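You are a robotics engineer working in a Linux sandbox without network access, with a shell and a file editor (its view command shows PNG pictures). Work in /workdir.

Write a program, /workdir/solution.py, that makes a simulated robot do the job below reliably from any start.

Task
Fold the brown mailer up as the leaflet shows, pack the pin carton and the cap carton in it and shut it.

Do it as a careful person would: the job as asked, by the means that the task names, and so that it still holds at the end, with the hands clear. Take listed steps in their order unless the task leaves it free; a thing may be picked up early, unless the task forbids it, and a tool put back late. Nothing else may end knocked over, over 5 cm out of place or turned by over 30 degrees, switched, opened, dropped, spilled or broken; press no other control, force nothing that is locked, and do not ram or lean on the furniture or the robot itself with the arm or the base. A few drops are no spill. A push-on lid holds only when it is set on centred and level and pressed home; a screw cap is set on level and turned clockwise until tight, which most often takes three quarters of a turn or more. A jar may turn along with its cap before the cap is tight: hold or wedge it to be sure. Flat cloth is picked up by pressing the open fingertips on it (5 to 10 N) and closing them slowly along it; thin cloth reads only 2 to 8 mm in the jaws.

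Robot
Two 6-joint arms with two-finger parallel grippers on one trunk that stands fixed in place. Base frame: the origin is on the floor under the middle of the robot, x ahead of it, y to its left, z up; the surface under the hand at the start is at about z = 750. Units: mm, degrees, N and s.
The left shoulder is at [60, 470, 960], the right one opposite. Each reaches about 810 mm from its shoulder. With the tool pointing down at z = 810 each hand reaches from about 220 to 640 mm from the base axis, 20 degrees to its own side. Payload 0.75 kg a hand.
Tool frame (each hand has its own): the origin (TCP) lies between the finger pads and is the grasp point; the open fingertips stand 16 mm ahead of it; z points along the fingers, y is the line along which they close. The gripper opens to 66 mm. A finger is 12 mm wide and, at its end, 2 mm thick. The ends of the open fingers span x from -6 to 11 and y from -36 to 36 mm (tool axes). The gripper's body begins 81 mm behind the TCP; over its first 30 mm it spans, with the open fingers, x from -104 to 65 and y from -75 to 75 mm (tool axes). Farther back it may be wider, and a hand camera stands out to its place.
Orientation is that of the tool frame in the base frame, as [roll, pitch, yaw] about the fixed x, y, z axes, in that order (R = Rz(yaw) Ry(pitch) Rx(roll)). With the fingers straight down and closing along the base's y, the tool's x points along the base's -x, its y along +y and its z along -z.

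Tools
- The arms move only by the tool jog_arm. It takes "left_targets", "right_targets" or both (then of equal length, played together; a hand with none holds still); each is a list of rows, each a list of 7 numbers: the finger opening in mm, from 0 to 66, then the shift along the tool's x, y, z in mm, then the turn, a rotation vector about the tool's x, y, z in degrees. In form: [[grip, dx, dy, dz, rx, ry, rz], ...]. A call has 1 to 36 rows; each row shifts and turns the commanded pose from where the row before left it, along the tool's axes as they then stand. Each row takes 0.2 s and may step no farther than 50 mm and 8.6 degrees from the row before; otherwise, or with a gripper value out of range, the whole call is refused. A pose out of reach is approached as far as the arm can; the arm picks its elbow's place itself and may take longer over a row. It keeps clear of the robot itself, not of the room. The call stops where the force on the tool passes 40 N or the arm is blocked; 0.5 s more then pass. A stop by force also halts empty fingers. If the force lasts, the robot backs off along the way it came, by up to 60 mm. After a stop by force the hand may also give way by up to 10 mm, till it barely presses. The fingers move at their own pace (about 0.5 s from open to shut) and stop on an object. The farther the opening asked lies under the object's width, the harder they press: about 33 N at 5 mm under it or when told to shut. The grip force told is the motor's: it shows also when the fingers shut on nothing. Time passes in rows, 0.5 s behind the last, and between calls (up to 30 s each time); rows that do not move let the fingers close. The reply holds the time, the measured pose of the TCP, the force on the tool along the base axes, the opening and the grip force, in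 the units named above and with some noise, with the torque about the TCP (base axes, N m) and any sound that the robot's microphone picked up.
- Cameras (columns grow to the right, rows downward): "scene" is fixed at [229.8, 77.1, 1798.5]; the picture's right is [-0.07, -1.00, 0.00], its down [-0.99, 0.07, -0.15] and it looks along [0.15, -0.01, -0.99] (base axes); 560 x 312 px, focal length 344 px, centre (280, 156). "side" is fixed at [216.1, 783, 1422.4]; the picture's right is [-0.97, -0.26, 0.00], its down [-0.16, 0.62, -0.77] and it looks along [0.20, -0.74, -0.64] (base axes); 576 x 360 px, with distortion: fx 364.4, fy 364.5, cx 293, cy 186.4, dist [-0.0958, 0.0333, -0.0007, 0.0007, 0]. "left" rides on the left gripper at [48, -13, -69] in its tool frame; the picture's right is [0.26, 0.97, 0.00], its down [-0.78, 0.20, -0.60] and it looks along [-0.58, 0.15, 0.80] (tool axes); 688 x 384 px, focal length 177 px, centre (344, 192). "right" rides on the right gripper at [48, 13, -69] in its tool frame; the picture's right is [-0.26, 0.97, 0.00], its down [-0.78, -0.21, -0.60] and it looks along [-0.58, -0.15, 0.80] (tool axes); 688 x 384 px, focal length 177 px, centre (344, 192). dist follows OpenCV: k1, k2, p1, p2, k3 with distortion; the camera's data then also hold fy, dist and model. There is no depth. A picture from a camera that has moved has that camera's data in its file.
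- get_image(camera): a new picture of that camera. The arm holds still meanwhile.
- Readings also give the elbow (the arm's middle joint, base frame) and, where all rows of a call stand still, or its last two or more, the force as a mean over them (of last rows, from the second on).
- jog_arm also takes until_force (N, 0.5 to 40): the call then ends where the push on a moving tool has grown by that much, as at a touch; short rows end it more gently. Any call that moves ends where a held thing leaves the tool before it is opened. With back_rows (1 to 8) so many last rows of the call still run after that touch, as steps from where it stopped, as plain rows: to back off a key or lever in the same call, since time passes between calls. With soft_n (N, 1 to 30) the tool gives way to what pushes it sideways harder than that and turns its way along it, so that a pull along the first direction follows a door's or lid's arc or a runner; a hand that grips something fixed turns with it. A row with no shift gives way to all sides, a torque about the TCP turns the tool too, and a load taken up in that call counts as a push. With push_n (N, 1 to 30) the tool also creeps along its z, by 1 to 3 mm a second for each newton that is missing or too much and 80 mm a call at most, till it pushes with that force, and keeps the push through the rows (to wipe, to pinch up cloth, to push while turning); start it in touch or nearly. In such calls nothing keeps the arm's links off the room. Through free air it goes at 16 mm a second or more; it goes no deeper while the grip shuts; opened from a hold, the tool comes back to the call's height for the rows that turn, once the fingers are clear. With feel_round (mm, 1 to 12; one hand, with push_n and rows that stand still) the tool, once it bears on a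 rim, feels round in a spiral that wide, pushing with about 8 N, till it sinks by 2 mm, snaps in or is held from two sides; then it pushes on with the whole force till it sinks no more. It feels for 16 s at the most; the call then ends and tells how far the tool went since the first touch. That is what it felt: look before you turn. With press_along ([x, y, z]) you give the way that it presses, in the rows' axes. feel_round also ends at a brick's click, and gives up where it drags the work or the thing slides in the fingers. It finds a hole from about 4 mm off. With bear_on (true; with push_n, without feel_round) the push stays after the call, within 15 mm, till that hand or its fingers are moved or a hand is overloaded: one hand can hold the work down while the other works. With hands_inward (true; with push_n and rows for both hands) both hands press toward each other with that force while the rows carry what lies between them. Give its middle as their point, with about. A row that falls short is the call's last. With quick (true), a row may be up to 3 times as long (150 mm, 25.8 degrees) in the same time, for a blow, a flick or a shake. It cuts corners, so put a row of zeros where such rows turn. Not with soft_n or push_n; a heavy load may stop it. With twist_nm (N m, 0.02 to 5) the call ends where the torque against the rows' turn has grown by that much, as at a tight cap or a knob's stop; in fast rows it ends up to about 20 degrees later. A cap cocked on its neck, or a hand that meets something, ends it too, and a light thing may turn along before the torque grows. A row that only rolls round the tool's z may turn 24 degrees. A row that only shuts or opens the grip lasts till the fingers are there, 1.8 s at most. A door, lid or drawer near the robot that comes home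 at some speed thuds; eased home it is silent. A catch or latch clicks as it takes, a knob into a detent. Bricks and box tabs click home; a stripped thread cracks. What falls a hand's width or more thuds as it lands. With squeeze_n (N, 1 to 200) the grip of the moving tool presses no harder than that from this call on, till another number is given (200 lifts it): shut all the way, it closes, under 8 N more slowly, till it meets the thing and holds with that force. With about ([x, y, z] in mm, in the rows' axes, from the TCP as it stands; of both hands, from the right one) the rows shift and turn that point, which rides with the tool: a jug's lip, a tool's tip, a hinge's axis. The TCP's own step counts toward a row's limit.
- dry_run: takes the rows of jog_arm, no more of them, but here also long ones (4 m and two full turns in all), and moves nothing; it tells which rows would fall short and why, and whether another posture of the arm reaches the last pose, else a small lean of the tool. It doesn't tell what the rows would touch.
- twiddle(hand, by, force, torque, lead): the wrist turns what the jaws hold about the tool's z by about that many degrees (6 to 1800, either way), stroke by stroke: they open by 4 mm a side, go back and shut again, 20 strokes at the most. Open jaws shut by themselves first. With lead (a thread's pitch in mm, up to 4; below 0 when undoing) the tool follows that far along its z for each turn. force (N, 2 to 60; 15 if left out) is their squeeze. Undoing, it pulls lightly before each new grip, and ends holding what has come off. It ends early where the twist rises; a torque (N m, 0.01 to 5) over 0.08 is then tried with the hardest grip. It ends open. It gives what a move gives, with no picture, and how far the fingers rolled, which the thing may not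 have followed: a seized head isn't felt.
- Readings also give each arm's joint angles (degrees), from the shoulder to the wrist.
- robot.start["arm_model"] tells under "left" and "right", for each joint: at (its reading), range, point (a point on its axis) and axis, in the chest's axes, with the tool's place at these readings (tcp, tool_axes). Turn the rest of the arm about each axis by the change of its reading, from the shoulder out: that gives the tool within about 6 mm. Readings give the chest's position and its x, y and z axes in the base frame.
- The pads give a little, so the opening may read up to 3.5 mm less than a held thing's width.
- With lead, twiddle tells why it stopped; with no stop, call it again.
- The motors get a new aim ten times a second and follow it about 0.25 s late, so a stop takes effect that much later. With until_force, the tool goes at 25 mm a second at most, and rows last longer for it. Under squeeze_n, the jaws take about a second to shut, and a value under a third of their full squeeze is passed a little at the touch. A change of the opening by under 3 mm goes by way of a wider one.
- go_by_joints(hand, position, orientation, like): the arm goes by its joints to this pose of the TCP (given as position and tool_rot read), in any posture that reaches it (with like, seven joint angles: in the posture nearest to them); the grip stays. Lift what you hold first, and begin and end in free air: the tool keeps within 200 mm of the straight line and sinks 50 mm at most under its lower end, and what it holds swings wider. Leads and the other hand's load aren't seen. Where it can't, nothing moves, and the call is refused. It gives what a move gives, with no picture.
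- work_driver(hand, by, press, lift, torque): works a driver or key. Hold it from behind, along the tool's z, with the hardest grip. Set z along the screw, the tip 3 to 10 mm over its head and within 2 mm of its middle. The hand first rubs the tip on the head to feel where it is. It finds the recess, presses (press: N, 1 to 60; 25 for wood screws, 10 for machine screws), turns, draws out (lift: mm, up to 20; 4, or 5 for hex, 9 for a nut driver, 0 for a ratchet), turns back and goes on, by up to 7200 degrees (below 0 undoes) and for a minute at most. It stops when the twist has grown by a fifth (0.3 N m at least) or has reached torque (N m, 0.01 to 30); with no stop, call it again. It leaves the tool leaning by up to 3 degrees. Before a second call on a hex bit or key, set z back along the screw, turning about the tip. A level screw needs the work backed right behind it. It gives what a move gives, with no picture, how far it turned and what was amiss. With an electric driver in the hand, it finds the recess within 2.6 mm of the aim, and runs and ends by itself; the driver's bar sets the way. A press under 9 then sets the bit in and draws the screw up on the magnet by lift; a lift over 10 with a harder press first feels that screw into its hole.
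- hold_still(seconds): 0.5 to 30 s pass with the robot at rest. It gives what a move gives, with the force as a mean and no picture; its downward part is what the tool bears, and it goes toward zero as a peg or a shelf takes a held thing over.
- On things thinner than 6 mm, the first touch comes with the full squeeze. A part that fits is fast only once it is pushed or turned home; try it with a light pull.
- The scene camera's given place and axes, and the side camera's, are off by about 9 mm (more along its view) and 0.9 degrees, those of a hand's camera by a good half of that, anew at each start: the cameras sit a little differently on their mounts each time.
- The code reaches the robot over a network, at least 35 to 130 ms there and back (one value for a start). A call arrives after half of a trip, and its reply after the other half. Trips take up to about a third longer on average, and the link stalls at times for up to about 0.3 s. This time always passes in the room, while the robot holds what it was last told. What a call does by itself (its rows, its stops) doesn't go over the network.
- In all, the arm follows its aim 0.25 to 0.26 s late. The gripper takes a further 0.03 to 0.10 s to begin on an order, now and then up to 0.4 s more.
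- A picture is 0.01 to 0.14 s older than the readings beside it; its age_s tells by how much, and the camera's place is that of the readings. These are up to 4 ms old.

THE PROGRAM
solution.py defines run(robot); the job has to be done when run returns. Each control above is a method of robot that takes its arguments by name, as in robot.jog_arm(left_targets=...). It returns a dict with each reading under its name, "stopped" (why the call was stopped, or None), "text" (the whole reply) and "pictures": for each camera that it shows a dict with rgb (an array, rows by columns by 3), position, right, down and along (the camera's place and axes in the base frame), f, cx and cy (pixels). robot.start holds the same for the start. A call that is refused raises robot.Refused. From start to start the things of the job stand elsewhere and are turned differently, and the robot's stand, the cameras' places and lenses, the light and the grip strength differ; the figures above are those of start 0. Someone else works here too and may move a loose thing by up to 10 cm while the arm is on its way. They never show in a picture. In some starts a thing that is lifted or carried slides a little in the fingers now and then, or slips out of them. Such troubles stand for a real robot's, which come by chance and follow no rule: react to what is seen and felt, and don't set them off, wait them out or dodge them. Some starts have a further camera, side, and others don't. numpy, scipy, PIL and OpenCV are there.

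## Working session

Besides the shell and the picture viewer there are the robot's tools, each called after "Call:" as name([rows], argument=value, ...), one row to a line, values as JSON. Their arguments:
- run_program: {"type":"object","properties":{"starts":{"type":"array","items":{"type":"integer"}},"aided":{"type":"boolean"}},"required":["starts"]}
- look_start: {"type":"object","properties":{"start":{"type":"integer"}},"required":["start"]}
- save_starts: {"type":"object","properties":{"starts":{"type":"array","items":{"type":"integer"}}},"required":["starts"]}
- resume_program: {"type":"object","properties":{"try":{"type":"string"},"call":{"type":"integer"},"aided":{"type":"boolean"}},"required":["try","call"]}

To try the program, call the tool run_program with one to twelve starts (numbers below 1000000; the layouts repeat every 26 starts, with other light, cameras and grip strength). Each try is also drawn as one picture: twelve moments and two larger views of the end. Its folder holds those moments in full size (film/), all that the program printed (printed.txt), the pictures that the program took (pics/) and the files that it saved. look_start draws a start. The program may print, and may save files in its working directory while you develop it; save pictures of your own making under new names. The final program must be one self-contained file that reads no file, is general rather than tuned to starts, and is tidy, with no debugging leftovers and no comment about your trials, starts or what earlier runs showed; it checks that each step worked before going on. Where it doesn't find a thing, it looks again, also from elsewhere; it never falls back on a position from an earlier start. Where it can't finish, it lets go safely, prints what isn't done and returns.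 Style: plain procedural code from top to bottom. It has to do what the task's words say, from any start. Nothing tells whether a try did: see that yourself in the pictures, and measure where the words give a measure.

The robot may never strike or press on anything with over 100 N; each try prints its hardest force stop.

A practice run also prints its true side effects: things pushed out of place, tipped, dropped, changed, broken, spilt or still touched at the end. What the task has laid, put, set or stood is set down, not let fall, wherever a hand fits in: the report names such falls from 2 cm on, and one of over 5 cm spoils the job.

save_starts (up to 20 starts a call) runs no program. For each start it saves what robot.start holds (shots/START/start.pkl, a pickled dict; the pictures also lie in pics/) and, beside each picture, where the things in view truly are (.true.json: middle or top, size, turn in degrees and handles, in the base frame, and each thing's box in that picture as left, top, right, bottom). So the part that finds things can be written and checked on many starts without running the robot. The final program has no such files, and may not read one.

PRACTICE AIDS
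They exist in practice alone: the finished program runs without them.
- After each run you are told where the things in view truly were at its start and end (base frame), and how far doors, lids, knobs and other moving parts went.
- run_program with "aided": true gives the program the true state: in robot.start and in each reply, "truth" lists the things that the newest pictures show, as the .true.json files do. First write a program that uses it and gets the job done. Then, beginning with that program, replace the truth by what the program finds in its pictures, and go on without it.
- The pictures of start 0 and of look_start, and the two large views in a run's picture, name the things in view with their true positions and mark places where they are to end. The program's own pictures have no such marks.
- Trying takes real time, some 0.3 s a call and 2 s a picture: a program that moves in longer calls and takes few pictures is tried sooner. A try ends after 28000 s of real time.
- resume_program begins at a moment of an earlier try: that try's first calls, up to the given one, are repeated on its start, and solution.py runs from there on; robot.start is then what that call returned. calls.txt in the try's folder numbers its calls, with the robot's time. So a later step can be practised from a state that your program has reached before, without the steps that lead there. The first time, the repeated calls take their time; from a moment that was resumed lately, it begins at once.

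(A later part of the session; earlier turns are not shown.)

```bash
cd /workdir; W=150 ./lg 66.0 2 6 | grep -v "^$" | head -70; for s in 0 4 9 19; do echo "== $s"; W=130 ./lg 66.$s 6 7 '[LR][fb]e|Rlidw' | head -22; done
```

```text
57 LOC s (390.3 23.7 28.4) sh0.99 {} [-3 3 1 y1] 
60 LOC s (390.6 23.5 28.4) sh0.99 {} [-3 4 1 y1] 
63 hold l(81 109 4) e(1.4 3.6 1.7) F(-2 3 14) [-3 4 2 y1] 
66 hold r(79 -110 2) e(-1.5 -4.7 -0.5) F(-4 -0 14) [-3 4 2 y1] 
67 dragged l(82 106 5) e(1.9 0.5 2.1) F(0 6 10) [5 -1 2 y5] 
67  r(86 -114 2) e(5.5 -9.2 -0.1) F(5 1 12) [5 -1 2 y5] 
68 dragged l(81 105 4) e(1.4 -0.2 1.9) F(-1 -2 10) [3 0 2 y4] 
68  r(82 -114 3) e(1.6 -9.3 -0.1) F(-5 -5 17) [3 0 2 y4] 
73 LOC s (347.8 0.5 3.9) sh1.00 {} [-4 2 2 y0] 
76 LOC s (347.9 0.4 3.9) sh0.99 {} [-4 2 2 y0] 
79 hold l(167 23 5) e(-0.9 2.5 2.2) F(1 -3 19) [-4 2 2 y0] 
82 down r(176 -140 -0) e(1.0 -3.2 -0.7) F(-3 0 1) [-4 2 2 y0] 
83 edge r(175 -124 1) e(0.2 3.5 1.1) F(4 -12 -0) [-3 4 2 y0] 
84 lift r(176 -123 3) e(0.8 0.8 -0.3) F(4 -13 -1) [-3 5 2 y0] Rlidw=4
85 peel -3.5 r(171 -93 46) e(-3.8 13.8 9.0) F(-2 -6 4) [-3 5 2 y1] Rlidw=65
87 set -3.5 r(178 -134 40) e(2.5 -2.3 -0.7) F(2 1 -0) [-3 5 2 y1] Rlidw=35
91 under r(172 -88 8) e(1.9 -2.2 0.6) F(0 -0 0) [-3 5 2 y1] Rlidw=37
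93 clamp r(171 -83 11) e(1.3 0.9 2.1) F(-1 2 2) g1.6 [-2 5 2 y1] Rlidw=44
98 hold l(-2 136 4) e(-2.0 4.8 1.6) F(-4 6 28) [-2 4 2 y1] Ltop=1 Rlidw=45
100 140 r(-14 -97 94) e(9.9 -10.1 1.6) F(1 -10 6) g2.1 [-1 4 6 y1 t3] Lbe=-4 Lfe=3 Lout=3 Ltop=2 Rlidw=-11 Rout=-1
102 back r(62 -191 157) e(1.9 -1.0 -3.4) F(2 -0 -1) [-1 4 1 y1] Lbe=-1 Lfe=1 Ltop=2 b=76
105 LOC s+r (351.7 2.0 4.6) sh0.97 {b=76} [-5 2 1 y0] Lbe=-1 Lfe=1 Ltop=2 b=76 lid=-2
107 behind r(78 -66 45) e(0.8 -0.4 -2.0) F(3 1 -1) [-5 2 1 y0] Lbe=-1 Lfe=1 Ltop=2 b=76 lid=-2
108 140 r(20 -67 39) e(2.7 -0.6 0.6) F(3 2 0) [-5 2 1 y0] Lbe=-1 Lfe=1 Ltop=2 b=134
109 147 r(13 -67 33) e(0.2 0.0 1.3) F(4 1 14) [-5 2 1 y0] Lbe=-11 Lfe=1 Ltop=2 Rbe=-11 b=143
112 back r(82 -202 98) e(2.7 -2.4 -0.7) F(1 0 -0) [-5 1 1 y0] Lbe=-22 Lfe=1 Ltop=2 Rbe=-22 b=91
115 LOC s+r (351.3 1.1 4.2) sh0.94 {b=91 Lbe=-10 Rbe=-10} [-4 2 1 y1] Lbe=-22 Lfe=1 Ltop=2 b=91
== mark s3 call 116
117 LOC s (351.4 0.1 4.2) sh0.95 {b=90 f=15} [-3 2 2 y1] Lbe=-22 Lfe=1 Ltop=1 b=91
119 LOC s (351.4 0.2 4.2) sh0.96 {b=90 f=15} [-3 2 2 y1] Lbe=-22 Lfe=1 Ltop=1 Rbe=-22
121 pinch lid l(50 58 109) e(0.1 -0.3 -1.0) F(1 -0 -1) g1.6 [-3 1 2 y1] Lbe=-22 Lfe=1 Ltop=1 Rbe=-22 b=91
122 slid l(49 59 111) e(-1.8 0.6 -0.3) F(-2 0 0) g1.6 [-7 2 3 y1] Lbe=-22 Lfe=1 Ltop=1 Rbe=-22 b=89 lid=1
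124 LOC s (412.4 5.2 0.2) sh0.94 {b=89 f=15} [-3 2 1 y1] Lbe=-22 Ltop=1 Rbe=-22
127 LOC s+r (413.9 4.8 0.3) sh0.92 {b=89 Lbe=-10 Rbe=-10} [-5 2 1 y1] Lbe=-22 Ltop=1 Rbe=-22
129 LOC s (413.7 5.0 0.3) sh0.95 {b=89} [-5 2 1 y1] Lbe=-22 Ltop=1 Rbe=-22
131 pinch lid l(52 59 109) e(-0.5 1.1 -0.9) F(-1 1 -1) g1.9 [-4 2 2 y1] Lbe=-22 Lfe=1 Ltop=1 Rbe=-22 b=89
134 tipped l(107 57 97) e(0.5 -0.8 2.4) F(1 -1 -0) g1.9 [2 -1 18 y1 t16] Lbe=-16 Lfe=1 Ltop=1 b=78 lid=-1
135 under r(-95 25 13) e(2.4 0.7 0.1) F(1 2 -1) [3 -1 18 y1 t16] Lbe=-16 Lfe=1 Ltop=1 b=78 lid=-1
136 lowered l(64 59 109) e(2.5 1.5 0.2) F(0 -1 0) g1.9 [2 2 12 y1 t11] Lbe=-17 Lfe=1 Ltop=1 b=96
142 hold l(23 70 5) e(1.8 2.7 2.2) F(2 -2 16) [2 5 2 y2] Lbe=-17 Lfe=1 Ltop=1 Rbe=-17 b=87 f=22
143 45 r(-90 24 26) e(-5.7 0.3 -8.2) F(-1 3 -4) g66.1 [2 5 2 y3] Lbe=-17 Lfe=1 Ltop=1 Rbe=-17 b=87 f=36
144 140 r(-13 27 33) e(0.7 2.9 3.0) F(-4 2 6) [3 5 1 y3] Lbe=-17 Lfe=-9 Ltop=1 Rbe=-17 Rfe=-9 b=87 f=139
146 front r(-80 -150 139) e(0.4 0.2 -1.5) F(1 1 -1) [3 5 1 y3] Lbe=-17 Ltop=1 Rbe=-17 b=87 f=82
149 LOC s+r (419.4 8.1 2.9) sh0.98 {b=85 f=83 Lbe=-10 lid=3 Rbe=-10} [-2 2 1 y0] Lbe=-17 Ltop=1 Rbe=-17 b=87 f=82
== mark s4 call 151
153 LOC s (419.3 8.1 2.9) sh0.96 {b=85 f=83 lid=3} [-2 2 1 y0] Ltop=1
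155 LOC s (418.3 7.5 3.5) sh0.91 {b=84 f=83 lid=3} [-1 3 1 y0] Lbe=-17 Ltop=1 b=87 f=82
158 pinch front wall l(-53 25 25) e(-0.3 -0.1 0.7) F(0 -2 2) g2.0 [-3 3 1 y1] Lbe=-17 Ltop=1 Rbe=-17 b=86 f=86
160 press l(-53 27 25) e(0.3 1.3 0.6) F(1 -5 14) g2.1 [-2 4 2 y1] Lbe=-17 Ltop=1 Rbe=-17 b=86 f=84
164 LOC s+r (378.6 2.9 0.3) sh0.90 {b=84 f=84 Lbe=-10 Lfe=-8 lid=4 Rbe=-10 Rfe=10} [-4 1 2 y1] Lbe=-17 Ltop=1 Rbe=-17 b=86 f=84
167 38 r(43 -115 17) e(4.4 -2.7 -1.8) F(1 -1 -2) [-4 2 3 y0] Ltop=1 Rbe=30 b=86 f=86
168 94 r(32 -94 20) e(6.3 -6.2 -0.8) F(0 -2 1) [-4 2 2 y0] Lbe=-17 Rbe=74 b=89 f=84
169 150 r(29 -55 15) e(-0.0 -0.9 -1.5) F(-1 -2 2) [-4 2 2 y0] Rbe=147 b=82 f=84
171 right back ear r(33 -223 120) e(1.6 0.6 -1.9) F(0 -0 -1) [-4 2 2 y0] Lbe=-17 Rbe=87 b=81 f=84
174 38 r(-40 -113 17) e(-1.5 -1.1 0.2) F(-3 -1 -1) [-4 2 2 y0] Lbe=-17 Rbe=87 Rfe=37 b=81 f=84
175 94 r(-23 -91 16) e(2.3 -2.4 -1.3) F(-1 -1 0) [-4 2 2 y0] Lbe=-17 Rbe=87 Rfe=80 b=81 f=84
176 150 r(-24 -56 17) e(5.1 -1.5 0.2) F(2 -1 0) [-4 2 2 y0] Rbe=87 Rfe=141 b=81 f=84
178 right front ear r(-30 -224 115) e(0.8 -0.2 -1.8) F(0 -0 -2) [-5 2 2 y0] Lbe=-17 Rbe=87 Rfe=83 b=81 f=84
181 LOC s+r (377.8 3.4 -0.4) sh0.88 {b=79 f=84 Lbe=-10 Lfe=-8 lid=2 Rbe=85 Rfe=85} [-4 2 2 y0] Lbe=-17 Rbe=87 Rfe=83 b=81 f=84
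== mark s5 call 181
184 LOC s (377.0 3.0 -0.2) sh0.98 {b=80 f=82} [-3 2 1 y0] Rbe=87 Rfe=83 b=81 f=83
186 LOC s (376.6 3.2 -0.4) sh0.98 {b=79 f=82} [-3 2 1 y0] Rbe=87 Rfe=83 b=81 f=83
189 pinch front wall r(-53 -25 25) e(-0.1 0.4 0.3) F(-1 -1 -1) g1.9 [-3 2 2 y0] Lbe=-17 Rbe=87 Rfe=83 b=81 f=86
190 press r(-53 -26 24) e(-0.3 -0.2 -0.5) F(-0 4 15) g2.0 [-3 2 2 y1] Lbe=-17 Rbe=87 Rfe=83 b=81 f=84
194 LOC s+l (377.0 3.0 -0.0) sh0.94 {b=79 f=84 Lbe=-10 Lfe=10 lid=2 Rbe=85 Rfe=85} [-3 2 2 y1] Lbe=-17 Rbe=87 Rfe=83 b=81 f=84
196 behind l(73 65 48) e(-2.0 -0.9 0.1) F(-3 1 0) [-3 1 2 y1] Lbe=-17 Rbe=87 Rfe=83 b=81 f=84
197 prop l(53 67 54) e(0.0 1.0 1.9) F(1 2 0) [-3 1 4 y1 t3] Lbe=-17 Rbe=87 Rfe=83 b=93 f=88
199 back l(79 200 100) e(-0.3 -0.2 1.3) F(0 -1 -1) [-3 1 2 y1] Lbe=-17 Rbe=87 Rfe=83 b=91 f=84
202 38 l(40 116 18) e(2.3 3.7 0.2) F(0 1 -1) [-3 1 3 y1 t2] Lbe=29 Rbe=87 Rfe=83 b=91 f=86
203 94 l(26 94 18) e(2.2 5.7 -1.5) F(1 1 -1) [-3 1 2 y1] Lbe=79 Rbe=87 Rfe=83 b=93 f=84
== 0
220 LOC s+l (377.7 2.7 0.8) sh0.97 {b=82 f=89} [-4 1 2 y0] b=82 f=89
222 behind l(73 66 48) e(-2.4 0.1 0.5) F(0 0 -0) [-4 1 2 y1] b=82 f=89
223 prop l(54 66 54) e(0.4 0.0 1.5) F(0 0 -0) [-4 1 3 y1 t2] b=93 f=91
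225 back l(79 198 98) e(-0.8 -1.8 -0.6) F(-0 1 -0) [-4 1 2 y1] b=92 f=89
229 down l(-28 221 1) e(-1.5 0.7 0.8) F(-3 3 6) [-4 1 2 y1] b=92 f=89
230 edge l(-30 209 2) e(-4.1 -2.1 0.6) F(-1 13 1) [-4 0 2 y1] b=91 f=89
231 lift l(-30 208 3) e(-4.2 -1.0 -2.0) F(1 6 -1) [-4 -1 2 y1] Lout=2 b=91 f=90
232 peel -2.1 l(-34 182 45) e(-8.4 -7.5 0.1) F(-1 2 0) [-4 -1 2 y1] Lin=10 Lout=19 Ltop=10 b=91 f=90
234 set -2.1 l(-28 212 47) e(-1.7 -1.9 1.5) F(2 -1 0) [-3 -1 2 y1] Lout=5 b=91 f=89
237 down l(-27 222 1) e(-0.6 1.5 1.1) F(0 1 3) [-3 -1 2 y1] Lout=5 b=91 f=89
238 edge l(-37 198 3) e(-11.2 -12.5 1.8) F(-2 0 -0) [-3 -1 2 y1] Lout=7 b=91 f=89
239 lift l(-36 195 6) e(-10.5 -12.1 0.9) F(-2 2 -1) [-3 -1 2 y1] Lout=9 Ltop=1 b=91 f=89
240 peel -12.5 l(-35 181 45) e(-8.9 -6.7 0.1) F(-1 3 -0) [-3 -1 2 y2] Lin=8 Lout=21 Ltop=9 b=91 f=89
242 set -12.5 l(-27 211 47) e(-1.1 -2.3 1.1) F(2 -2 -0) [-3 -1 2 y2] Lout=6 b=91 f=89
245 down l(-28 221 1) e(-2.3 0.7 1.0) F(-2 5 8) [-3 -1 2 y2] Lout=6 b=91 f=89
246 edge l(-37 197 4) e(-11.0 -13.8 2.4) F(1 1 -1) [-3 -1 2 y2] Lout=8 b=91 f=89
247 lift l(-36 192 9) e(-9.6 -15.2 3.3) F(-1 -2 -1) [-3 -1 2 y2] Lin=1 Lout=12 Ltop=2 b=91 f=89
248 peel -13.8 l(-35 182 44) e(-8.8 -5.9 -0.7) F(-2 3 0) [-3 -1 2 y2] Lin=9 Lout=20 Ltop=10 b=91 f=89
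250 set -13.8 l(-26 210 47) e(0.2 -3.4 1.5) F(1 -1 -0) [-3 -1 2 y2] Lout=6 b=91 f=89
253 down l(-27 220 1) e(-1.0 -0.4 1.1) F(-1 4 6) [-3 -1 2 y2] Lout=6 b=91 f=89
254 edge l(-38 198 3) e(-11.8 -13.4 1.7) F(-0 1 -1) [-3 -1 2 y2] Lout=7 b=91 f=89
255 lift l(-36 192 8) e(-9.8 -14.7 3.1) F(-1 1 -1) [-3 -1 2 y2] Lin=1 Lout=11 Ltop=2 b=91 f=89
== 4
220 LOC s+l (378.4 2.1 -0.1) sh0.85 {b=82 f=89 lid=3 Rw=-3} [2 3 2 y1] b=82 f=89 lid=3
222 behind l(74 65 48) e(-0.7 -1.2 -0.4) F(-3 0 -0) [2 3 2 y1] b=82 f=89 lid=3
223 prop l(55 67 53) e(1.4 0.8 0.5) F(2 -0 -0) [2 3 2 y1] b=93 f=89 lid=3
225 back l(81 201 97) e(1.6 1.2 -0.9) F(1 -1 -1) [2 3 2 y1] b=91 f=89 lid=3
229 down l(-25 222 1) e(0.6 2.1 1.1) F(-3 4 9) [2 2 2 y1] b=91 f=88 lid=3
230 edge l(-30 207 1) e(-3.5 -4.4 0.0) F(-0 9 1) [2 1 2 y2] b=90 f=89 lid=3
231 lift l(-29 206 3) e(-2.8 -0.8 -2.7) F(-1 7 -1) [2 1 2 y1] b=90 f=89 lid=3
232 peel -4.4 l(-27 185 47) e(-1.4 -2.6 1.5) F(-0 5 2) [3 0 2 y1] Lin=38 Ltop=13 b=90 f=89 lid=3
234 set -4.4 l(-25 214 46) e(0.7 0.5 -0.1) F(-0 1 -1) [3 0 2 y1] Lin=17 b=90 f=89 lid=3
237 down l(-26 223 1) e(-0.2 3.2 1.1) F(-3 4 7) [3 0 2 y1] Lin=17 b=90 f=89 lid=3
238 edge l(-37 197 2) e(-11.2 -14.2 1.0) F(-1 1 -0) [3 0 2 y1] Lin=17 b=90 f=89 lid=3
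239 lift l(-34 192 8) e(-8.1 -15.0 2.7) F(1 -0 -1) [3 0 2 y1] Lin=18 Lout=2 Ltop=1 b=90 f=89 lid=3
240 peel -14.2 l(-33 180 44) e(-6.8 -7.4 -1.4) F(-0 1 -1) [3 0 2 y1] Lin=29 Lout=11 Ltop=7 b=90 f=89 lid=3
242 set -14.2 l(-24 213 46) e(1.6 -0.9 -0.1) F(2 -0 -0) [3 0 2 y1] Lin=18 b=90 f=89 lid=3
245 down l(-26 222 1) e(0.2 2.4 1.0) F(-5 4 8) [3 0 2 y1] Lin=18 b=90 f=89 lid=3
246 edge l(-36 196 3) e(-9.7 -15.5 2.1) F(2 -2 -1) [3 0 2 y1] Lin=18 b=90 f=89 lid=3
247 lift l(-34 192 8) e(-7.9 -14.6 2.9) F(1 -0 -1) [3 0 2 y2] Lin=18 Lout=1 Ltop=1 b=90 f=89 lid=3
248 peel -15.5 l(-33 179 44) e(-6.6 -8.3 -1.3) F(0 1 -0) [3 0 2 y2] Lin=29 Lout=11 Ltop=8 b=90 f=89 lid=3
250 set -15.5 l(-25 214 46) e(1.4 0.1 0.1) F(1 -0 -0) [3 0 2 y2] Lin=18 b=90 f=89 lid=3
253 down l(-25 222 1) e(0.6 1.6 0.9) F(-4 4 9) [3 0 2 y2] Lin=18 b=90 f=89 lid=3
254 edge l(-36 196 3) e(-10.4 -15.2 1.6) F(0 0 -0) [3 0 2 y2] Lin=18 b=90 f=89 lid=3
255 lift l(-34 193 8) e(-8.4 -14.0 2.9) F(0 -0 -1) [3 0 2 y2] Lin=18 Lout=2 b=90 f=89 lid=3
== 9
208 LOC s+l (379.9 -1.8 0.8) sh0.81 {b=81 f=88} [0 -3 2 y0] b=81 f=88
210 behind l(75 67 46) e(0.4 0.8 -2.2) F(-3 2 0) [-1 -3 2 y0] b=81 f=88
211 prop l(53 67 52) e(-0.1 0.7 -0.3) F(0 1 1) [-1 -4 2 y0] b=93 f=89
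213 back l(80 202 96) e(0.2 1.7 -2.5) F(-0 1 -0) [-1 -4 2 y0] b=91 f=88
217 down l(-26 223 1) e(0.1 3.2 0.2) F(-0 -0 -0) [-1 -4 1 y0] b=91 f=88
218 edge l(-31 206 1) e(-4.7 -5.1 0.5) F(1 7 -0) [-1 -5 2 y0] b=91 f=89
219 lift l(-30 206 3) e(-4.3 -1.4 -1.2) F(1 7 -1) [-1 -6 2 y0] Lout=2 b=91 f=89
220 peel -5.1 l(-30 188 43) e(-3.8 0.5 -1.3) F(-2 8 4) [-1 -6 1 y0] Lin=29 Ltop=18 b=91 f=89
222 set -5.1 l(-25 213 47) e(0.9 0.0 1.3) F(1 -1 -1) [-1 -6 2 y0] Lin=11 Ltop=4 b=91 f=89
225 down l(-26 222 0) e(-0.3 2.2 -0.1) F(-1 3 5) [-1 -6 2 y0] Lin=11 Ltop=4 b=91 f=89
226 edge l(-36 197 3) e(-10.3 -13.7 2.5) F(-0 0 1) [-1 -6 2 y0] Lin=11 Ltop=4 b=91 f=89
227 lift l(-35 193 6) e(-9.3 -14.1 1.9) F(0 -0 -1) [-1 -6 2 y0] Lin=12 Ltop=6 b=91 f=89
228 peel -13.7 l(-35 182 43) e(-8.8 -5.2 -0.9) F(-1 2 -1) [-1 -6 2 y0] Lin=20 Lout=11 Ltop=12 b=91 f=89
230 set -13.7 l(-24 214 47) e(1.6 0.6 0.5) F(1 -1 -0) [-1 -6 2 y0] Lin=12 Ltop=6 b=91 f=89
233 down l(-26 223 0) e(0.3 3.0 -0.0) F(-1 1 2) [-1 -6 2 y0] Lin=12 Ltop=6 b=91 f=89
234 edge l(-36 196 3) e(-9.8 -15.5 2.8) F(-0 0 -0) [-1 -6 2 y0] Lin=12 Ltop=6 b=91 f=89
235 lift l(-36 193 7) e(-10.0 -14.1 2.7) F(-1 -0 -1) [-1 -6 2 y0] Lin=12 Ltop=6 b=91 f=89
236 peel -15.5 l(-33 182 43) e(-7.3 -5.7 -1.3) F(1 0 -1) [-1 -6 2 y0] Lin=20 Lout=11 Ltop=13 b=91 f=89
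238 set -15.5 l(-26 213 46) e(-0.3 -0.8 0.3) F(1 -0 1) [-1 -6 2 y0] Lin=12 Ltop=6 b=91 f=89
241 down l(-25 223 0) e(1.1 3.4 0.1) F(2 1 1) [0 -6 2 y0] Lin=12 Ltop=6 b=91 f=89
242 edge l(-37 199 2) e(-10.5 -12.3 1.7) F(-1 1 -0) [0 -6 2 y0] Lin=12 Ltop=6 b=91 f=89
243 lift l(-35 193 6) e(-8.9 -14.0 1.9) F(1 -0 -1) [0 -6 2 y0] Lin=12 Ltop=6 b=91 f=89
== 19
208 LOC s+l (376.2 1.4 0.1) sh0.92 {b=82 f=89 Rw=-4} [-2 -1 2 y0] b=82 f=89
210 behind l(71 66 51) e(-3.6 -0.3 3.3) F(-5 3 1) [-2 -1 2 y0] b=82 f=89
211 prop l(54 69 53) e(1.0 2.9 1.2) F(4 -1 -0) [-2 -1 4 y0 t3] b=93 f=92
213 back l(79 202 99) e(-0.4 1.7 0.4) F(3 -2 -2) [-2 -1 2 y0] b=90 f=89
217 down l(-27 224 1) e(-1.0 4.1 1.1) F(0 -1 -1) [-2 -1 2 y0] b=90 f=89
218 edge l(-37 203 3) e(-10.6 -8.4 1.4) F(-1 2 -1) [-2 -1 2 y0] Lin=2 Lout=5 Ltop=3 b=90 f=89
219 lift l(-34 198 8) e(-8.5 -9.4 2.6) F(-0 2 0) [-2 -1 2 y0] Lin=6 Lout=6 Ltop=6 b=90 f=89
220 peel -8.4 l(-35 184 44) e(-9.2 -4.0 -1.0) F(-1 1 -2) [-2 -1 2 y0] Lin=8 Lout=22 Ltop=9 b=90 f=89
222 set -8.4 l(-27 215 48) e(-0.7 1.9 2.2) F(1 -1 -3) [-2 -1 2 y0] Lout=6 b=90 f=89
225 down l(-28 225 1) e(-2.3 4.6 1.1) F(-1 1 -0) [-2 -1 2 y0] Lout=6 b=90 f=89
226 edge l(-37 201 4) e(-11.0 -9.9 2.8) F(-0 1 -2) [-2 -1 2 y0] Lout=9 b=90 f=89
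227 lift l(-35 195 10) e(-9.1 -12.0 4.4) F(-1 -0 -1) [-2 -1 2 y0] Lin=2 Lout=12 Ltop=2 b=90 f=89
228 peel -9.9 l(-33 182 45) e(-7.1 -5.7 -0.0) F(3 -1 -1) [-2 -1 2 y0] Lin=7 Lout=24 Ltop=8 b=90 f=89
230 set -9.9 l(-24 214 48) e(1.6 0.3 2.2) F(2 -1 -0) [-2 -1 2 y1] Lout=8 b=90 f=89
233 down l(-26 222 2) e(0.5 2.3 1.7) F(1 -1 0) [-2 -1 2 y1] Lout=8 b=90 f=89
234 edge l(-40 199 4) e(-14.3 -11.9 2.1) F(0 1 -1) [-2 -1 2 y1] Lout=9 b=90 f=89
235 lift l(-35 194 10) e(-9.3 -12.9 4.3) F(0 -0 -2) [-2 -1 2 y1] Lin=1 Lout=13 Ltop=2 b=90 f=89
236 peel -11.9 l(-36 183 45) e(-9.7 -4.2 -0.9) F(-1 2 -2) [-2 -1 2 y1] Lin=6 Lout=24 Ltop=7 b=90 f=89
238 set -11.9 l(-27 215 47) e(-1.5 1.6 1.4) F(1 0 -1) [-2 -1 2 y1] Lout=9 b=90 f=89
241 down l(-29 224 1) e(-2.5 4.3 1.1) F(-1 3 4) [-2 -1 2 y1] Lout=9 b=90 f=89
242 edge l(-40 199 4) e(-13.9 -12.5 2.5) F(-1 -0 -1) [-2 -1 2 y1] Lout=10 b=90 f=89
243 lift l(-36 195 10) e(-10.2 -12.1 4.3) F(-1 -1 -1) [-2 -1 2 y1] Lout=13 Ltop=1 b=90 f=89
```

```bash
cd /workdir && W=150 ./lg 66.15 4 5 'Ltop|Lin|Lfe' | sed -n 5,22p; echo; W=150 ./lg 66.14 3 4 'Ltop|Lin|[LR]be'| sed -n 4,18p; echo; W=120 ./lg 66.11 0 1 | head -20; for d in runs/066_*; do echo -n "${d#runs/066_} "; grep -E "^[0-9]+ (set|tipped|45|140) " $d/log.txt | sed -E 's/^[0-9]+ (set|tipped|45|140) .*( t[0-9]+\]|Rlidw=[0-9]+| f=[0-9]+).*/\1\2/' | grep -v "l(" | head -6 | cut -c1-16 | tr '\n' ' '; echo; done
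```

```text
152 LOC s+r (378.4 1.4 -0.1) sh0.94 {b=84 f=84 Lbe=-10 Lw=2 Rbe=-10 Rfe=10} [1 -3 2 y0] Lbe=-13 Rbe=-13 b=85 f=84
155 38 r(41 -115 19) e(2.3 -3.1 -0.2) F(3 1 -2) [-12 7 2 y-4] Lbe=-13 Rbe=7 b=85 f=87
156 94 r(27 -94 21) e(2.0 -5.7 -0.1) F(0 -1 -1) [-10 10 1 y-2] Lbe=-13 Rbe=42 b=92 f=86
157 150 r(43 -73 15) e(13.0 -18.3 -1.5) F(1 -8 3) [-8 13 1 y0] Lbe=-13 Rbe=55 b=93 f=86
!! fold in the right ears: the right back ear jams
157  [-8 13 1 y0] Lbe=-13 Rbe=55 b=93 f=86
166 LOC s (355.4 48.4 -13.1) sh0.95 {b=87 f=85 lid=3} [2 -3 1 y0] 
168 LOC s (355.4 48.5 -13.0) sh0.95 {b=87 f=86 lid=3} [2 -3 1 y0] Lbe=-13 b=90 f=83
171 pinch front wall l(-53 26 25) e(0.4 0.1 1.2) F(-0 -1 2) g1.8 [1 -3 2 y0] Lbe=-13 Rbe=27 b=89 f=85
173 press l(-52 27 25) e(1.1 1.0 1.1) F(2 -3 15) g1.9 [2 -3 2 y0] Lbe=-13 Rbe=27 b=86 f=84
177 LOC s+r (379.3 0.2 -0.3) sh0.90 {b=86 f=83 Lbe=-10 Rbe=85 Rfe=10} [1 -3 2 y-1] Lbe=-13 Rbe=27 b=86 f=84
180 38 r(-42 -113 14) e(-3.6 -1.6 -2.3) F(-2 -2 0) [1 -3 2 y-1] Lbe=-13 Rbe=27 Rfe=34 b=86 f=84
181 94 r(-26 -92 15) e(-0.4 -3.5 -2.8) F(-0 -3 0) [1 -3 2 y-1] Lbe=-13 Rbe=27 Rfe=80 b=86 f=84
182 150 r(-25 -57 17) e(4.3 -2.0 -0.3) F(1 0 -1) [1 -3 2 y-1] Rbe=27 Rfe=146 b=86 f=84
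184 right front ear r(-31 -224 115) e(-0.3 -0.0 -1.9) F(2 0 -1) [1 -3 2 y-1] Lbe=-14 Rfe=86 b=86 f=84
187 LOC s+r (379.1 0.5 -0.5) sh0.89 {b=86 f=84 Lbe=-10 Rbe=85 Rfe=85} [1 -3 2 y0] Lbe=-14 Rbe=27 Rfe=86 b=86 f=84

138 slid l(50 58 110) e(-0.9 -0.4 -1.0) F(1 -0 -1) g1.8 [-7 4 2 y0] Lfe=1 Rlidw=-2 b=90 lid=1
140 LOC s (416.1 6.2 -0.1) sh0.98 {b=90} [-7 3 1 y0] Lfe=1 Rlidw=-2 lid=1
143 LOC s+r (416.7 6.2 -0.1) sh0.95 {b=89 Lw=2 lid=2 Rw=-2} [-8 3 1 y0] Lfe=1 Rlidw=-2 lid=1
145 LOC s (416.1 6.2 -0.1) sh0.98 {b=90 lid=2} [-7 3 1 y0] Lfe=1 Rlidw=-2 lid=1
147 pinch lid l(50 58 110) e(-0.1 0.0 0.3) F(-0 -1 1) g2.0 [-6 3 2 y0] Lfe=1 Rlidw=-2 b=90 lid=2
150 tipped l(106 57 99) e(1.1 -0.8 3.3) F(-1 0 2) g2.0 [1 1 13 y1 t12] Lfe=1 Rlidw=-2 b=76 lid=-1
151 under r(-98 26 14) e(-1.2 1.6 1.5) F(0 2 -0) [1 1 13 y1 t12] Lfe=1 Rlidw=-2 b=76 lid=-1
152 lowered l(62 59 110) e(2.5 0.7 0.9) F(2 -1 -1) g2.0 [0 3 9 y1 t8] Lfe=1 b=95
158 hold l(21 68 4) e(-0.1 1.2 1.0) F(1 -2 17) [0 4 1 y0] b=87 f=16
159 45 r(-84 25 35) e(0.8 1.0 0.8) F(1 5 0) g65.9 [0 3 1 y1] b=87 f=3
160 140 r(0 9 21) e(14.0 -14.8 -9.0) F(0 -0 0) [0 4 1 y1] b=87 f=3
162 front r(-83 -148 140) e(-2.8 1.6 0.1) F(-0 -0 -1) [0 4 1 y1] Rlidw=-2 b=87 f=3
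165 LOC s+r (422.8 7.3 0.4) sh0.96 {b=86 Lw=3 lid=3} [-7 3 1 y1] Rlidw=-2 b=87 f=3
!! raise the front wall: the front wall does not stand
165  [-7 3 1 y1] Rlidw=-2 b=87 f=3

29 LOC s (301.2 -82.4 24.5) sh0.89 {} [-1 0 1 y-1] 
30 seek (383 144 60) 0.73 [-1 0 1 y-1] 
32 sight (3 -1 -2) 0.78 [-1 0 1 y-1] 
34 sight (19 84 0) 0.49 [-1 0 1 y-1] 
!! move the pin carton aside: the pin carton is not under the hand
34  [-1 0 1 y-1] 
40 LOC s (301.1 -82.4 24.6) sh0.88 {} [-1 0 1 y-1] 
41 seek (404 228 60) 0.72 [-1 0 1 y-1] 
43 sight (3 1 0) 0.77 [-1 0 1 y-1] 
45 sight (-1 -1 0) 0.77 [-1 0 1 y-1] 
47 grasp l(225 239 7) e(0.2 0.4 1.0) F(0 1 2) g53.5 [-1 0 1 y-1] 
48 lift l(224 240 19) e(-0.4 1.3 -2.5) F(-0 -2 -4) g53.5 [-1 0 1 y-1] 
50 parked l(381 211 8) e(0.2 0.3 2.4) F(-1 1 2) g53.5 [-1 0 1 y-1] 
53 seek (557 270 90) 0.65 [-1 0 1 y-1] 
start0 setRlidw=35 140 t3] 108 140 r(20 -67 tipped t16] 45 f=36 140 f=139 
start11 setRlidw=26 140 t2] 107 140 r(20 -67 tipped t17] 45 f=30 140 f=139 
start14 setRlidw=22 140 t5] 124 140 r(18 -66 tipped t12] 45 f=3 140 f=3 
start15 setRlidw=27 140 t5] 96 140 r(18 -67  tipped t17] 45 f=36 140 f=140 
start16 setRlidw=28 140 t5] 108 140 r(19 -67 tipped t15] 45 f=30 140 f=137 
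start19 setRlidw=31 140 t5] 96 140 r(20 -68  tipped t15] 45 f=26 140 f=138 
start2 setRlidw=26 140 t5] 112 140 r(20 -67 tipped t16] 45 f=30 140 f=137 
start21 setRlidw=22 140 t4] 96 140 r(19 -66  tipped t19] 45 f=35 140 f=139 
start4 setRlidw=24 140 t3] 108 140 r(20 -66 tipped t15] 45 f=30 140 f=138 
start6 setRlidw=27 140 t4] 96 140 r(19 -67  tipped t14] 45 f=29 140 f=139 
start8 setRlidw=32 140 t4] 108 140 r(18 -68 tipped t16] 45 f=25 140 f=136 
start9 setRlidw=22 140 t3] 96 140 r(20 -68  tipped t17] 45 f=34 140 f=138 
```

```bash
cd /workdir && for d in runs/066_* runs/064_start{7,13,20,22,101,102}; do echo -n "${d#runs/06} "; python3 - $d <<'E'
import re,sys
L=open(sys.argv[1]+'/log.txt').read().split('\n'); o=[]
for l in L:
    m=re.match(r'\d+ (38|94|150) ([lr])\((-?\d+) .*? F\((.*?)\) \[(.*?)\]',l)
    if m and int(m[3])>0:
        e=re.search(m[2].upper()+r'be=(-?\d+)',l); b=re.search(r' b=(\d+)',l)
        o.append('%s%s/%s'%('| ' if m[1]=='38' else '',e[1] if e else '?',b[1] if b else '?')+(' F(%s)'%m[4] if max(abs(int(x)) for x in m[4].split())>3 else ''))
print(*o)
E
done; grep -n "15[0-9] " runs/066_start15/log.txt | cut -c1-200 | head -8
```

```text
6_start0 | 30/86 74/89 147/82 | 29/91 79/93 143/83
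6_start11 | 28/86 79/88 146/83 | 27/90 77/90 144/83
6_start14 | 30/87 78/90 143/83 | 28/91 80/93 147/83
6_start15 | 7/85 42/92 55/93 F(1 -8 3) | 30/86 78/90 142/82
6_start16 | 31/86 81/88 146/80 | 24/90 68/93 144/82
6_start19 | 28/86 74/88 142/83 | 31/93 83/93 141/84
6_start2 | 32/87 81/87 144/82 | 26/91 75/93 143/83
6_start21 | 31/86 81/89 146/82 | 29/90 79/93 145/82
6_start4 | 29/86 80/88 144/81 | 26/90 75/91 143/84
6_start6 | 30/88 76/88 142/84 | 30/92 81/92 141/83
6_start8 | 30/87 78/88 142/83 | 26/91 72/93 143/83
6_start9 | 33/86 82/88 145/83 | 26/91 65/91 144/82
4_start7 | 26/87 73/89 141/84 | 28/89 80/89 144/81
4_start13 | 30/85 78/86 142/82 | 27/88 76/88 142/83
4_start20 | 30/85 82/86 144/81 | 28/87 79/88 144/80
4_start22 | 30/86 82/86 142/82 | 25/88 72/90 144/81
4_start101 | 28/85 74/87 145/79 | 26/86 76/86 143/81 F(-2 4 0)
4_start102 | 29/85 81/84 144/80 | 26/90 75/89 140/83
7:32 seek (518 -153 102) 0.52 [0 -3 1 y-1] 
29:73 peel -3.7 r(155 -77 49) e(-20.0 30.2 8.5) F(1 1 2) [2 0 2 y0] Rlidw=27
57:134 front r(-81 -151 141) e(-0.8 -0.7 1.2) F(-0 -0 -1) [6 -2 1 y1] Lbe=-13 Lfe=-1 Ltop=1 Rbe=-13 Rfe=-1 b=85 f=83
64:152 LOC s+r (378.4 1.4 -0.1) sh0.94 {b=84 f=84 Lbe=-10 Lfe=-8 Lw=2 Rbe=-10 Rfe=10} [1 -3 2 y0] Lbe=-13 Ltop=1 Rbe=-13 b=85 f=84
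65:155 38 r(41 -115 19) e(2.3 -3.1 -0.2) F(3 1 -2) [-12 7 2 y-4] Lbe=-13 Rbe=7 b=85 f=87
66:156 94 r(27 -94 21) e(2.0 -5.7 -0.1) F(0 -1 -1) [-10 10 1 y-2] Lbe=-13 Rbe=42 b=92 f=86
67:157 150 r(43 -73 15) e(13.0 -18.3 -1.5) F(1 -8 3) [-8 13 1 y0] Lbe=-13 Rbe=55 b=93 f=86
69:157  [-8 13 1 y0] Lbe=-13 Rbe=55 b=93 f=86
```

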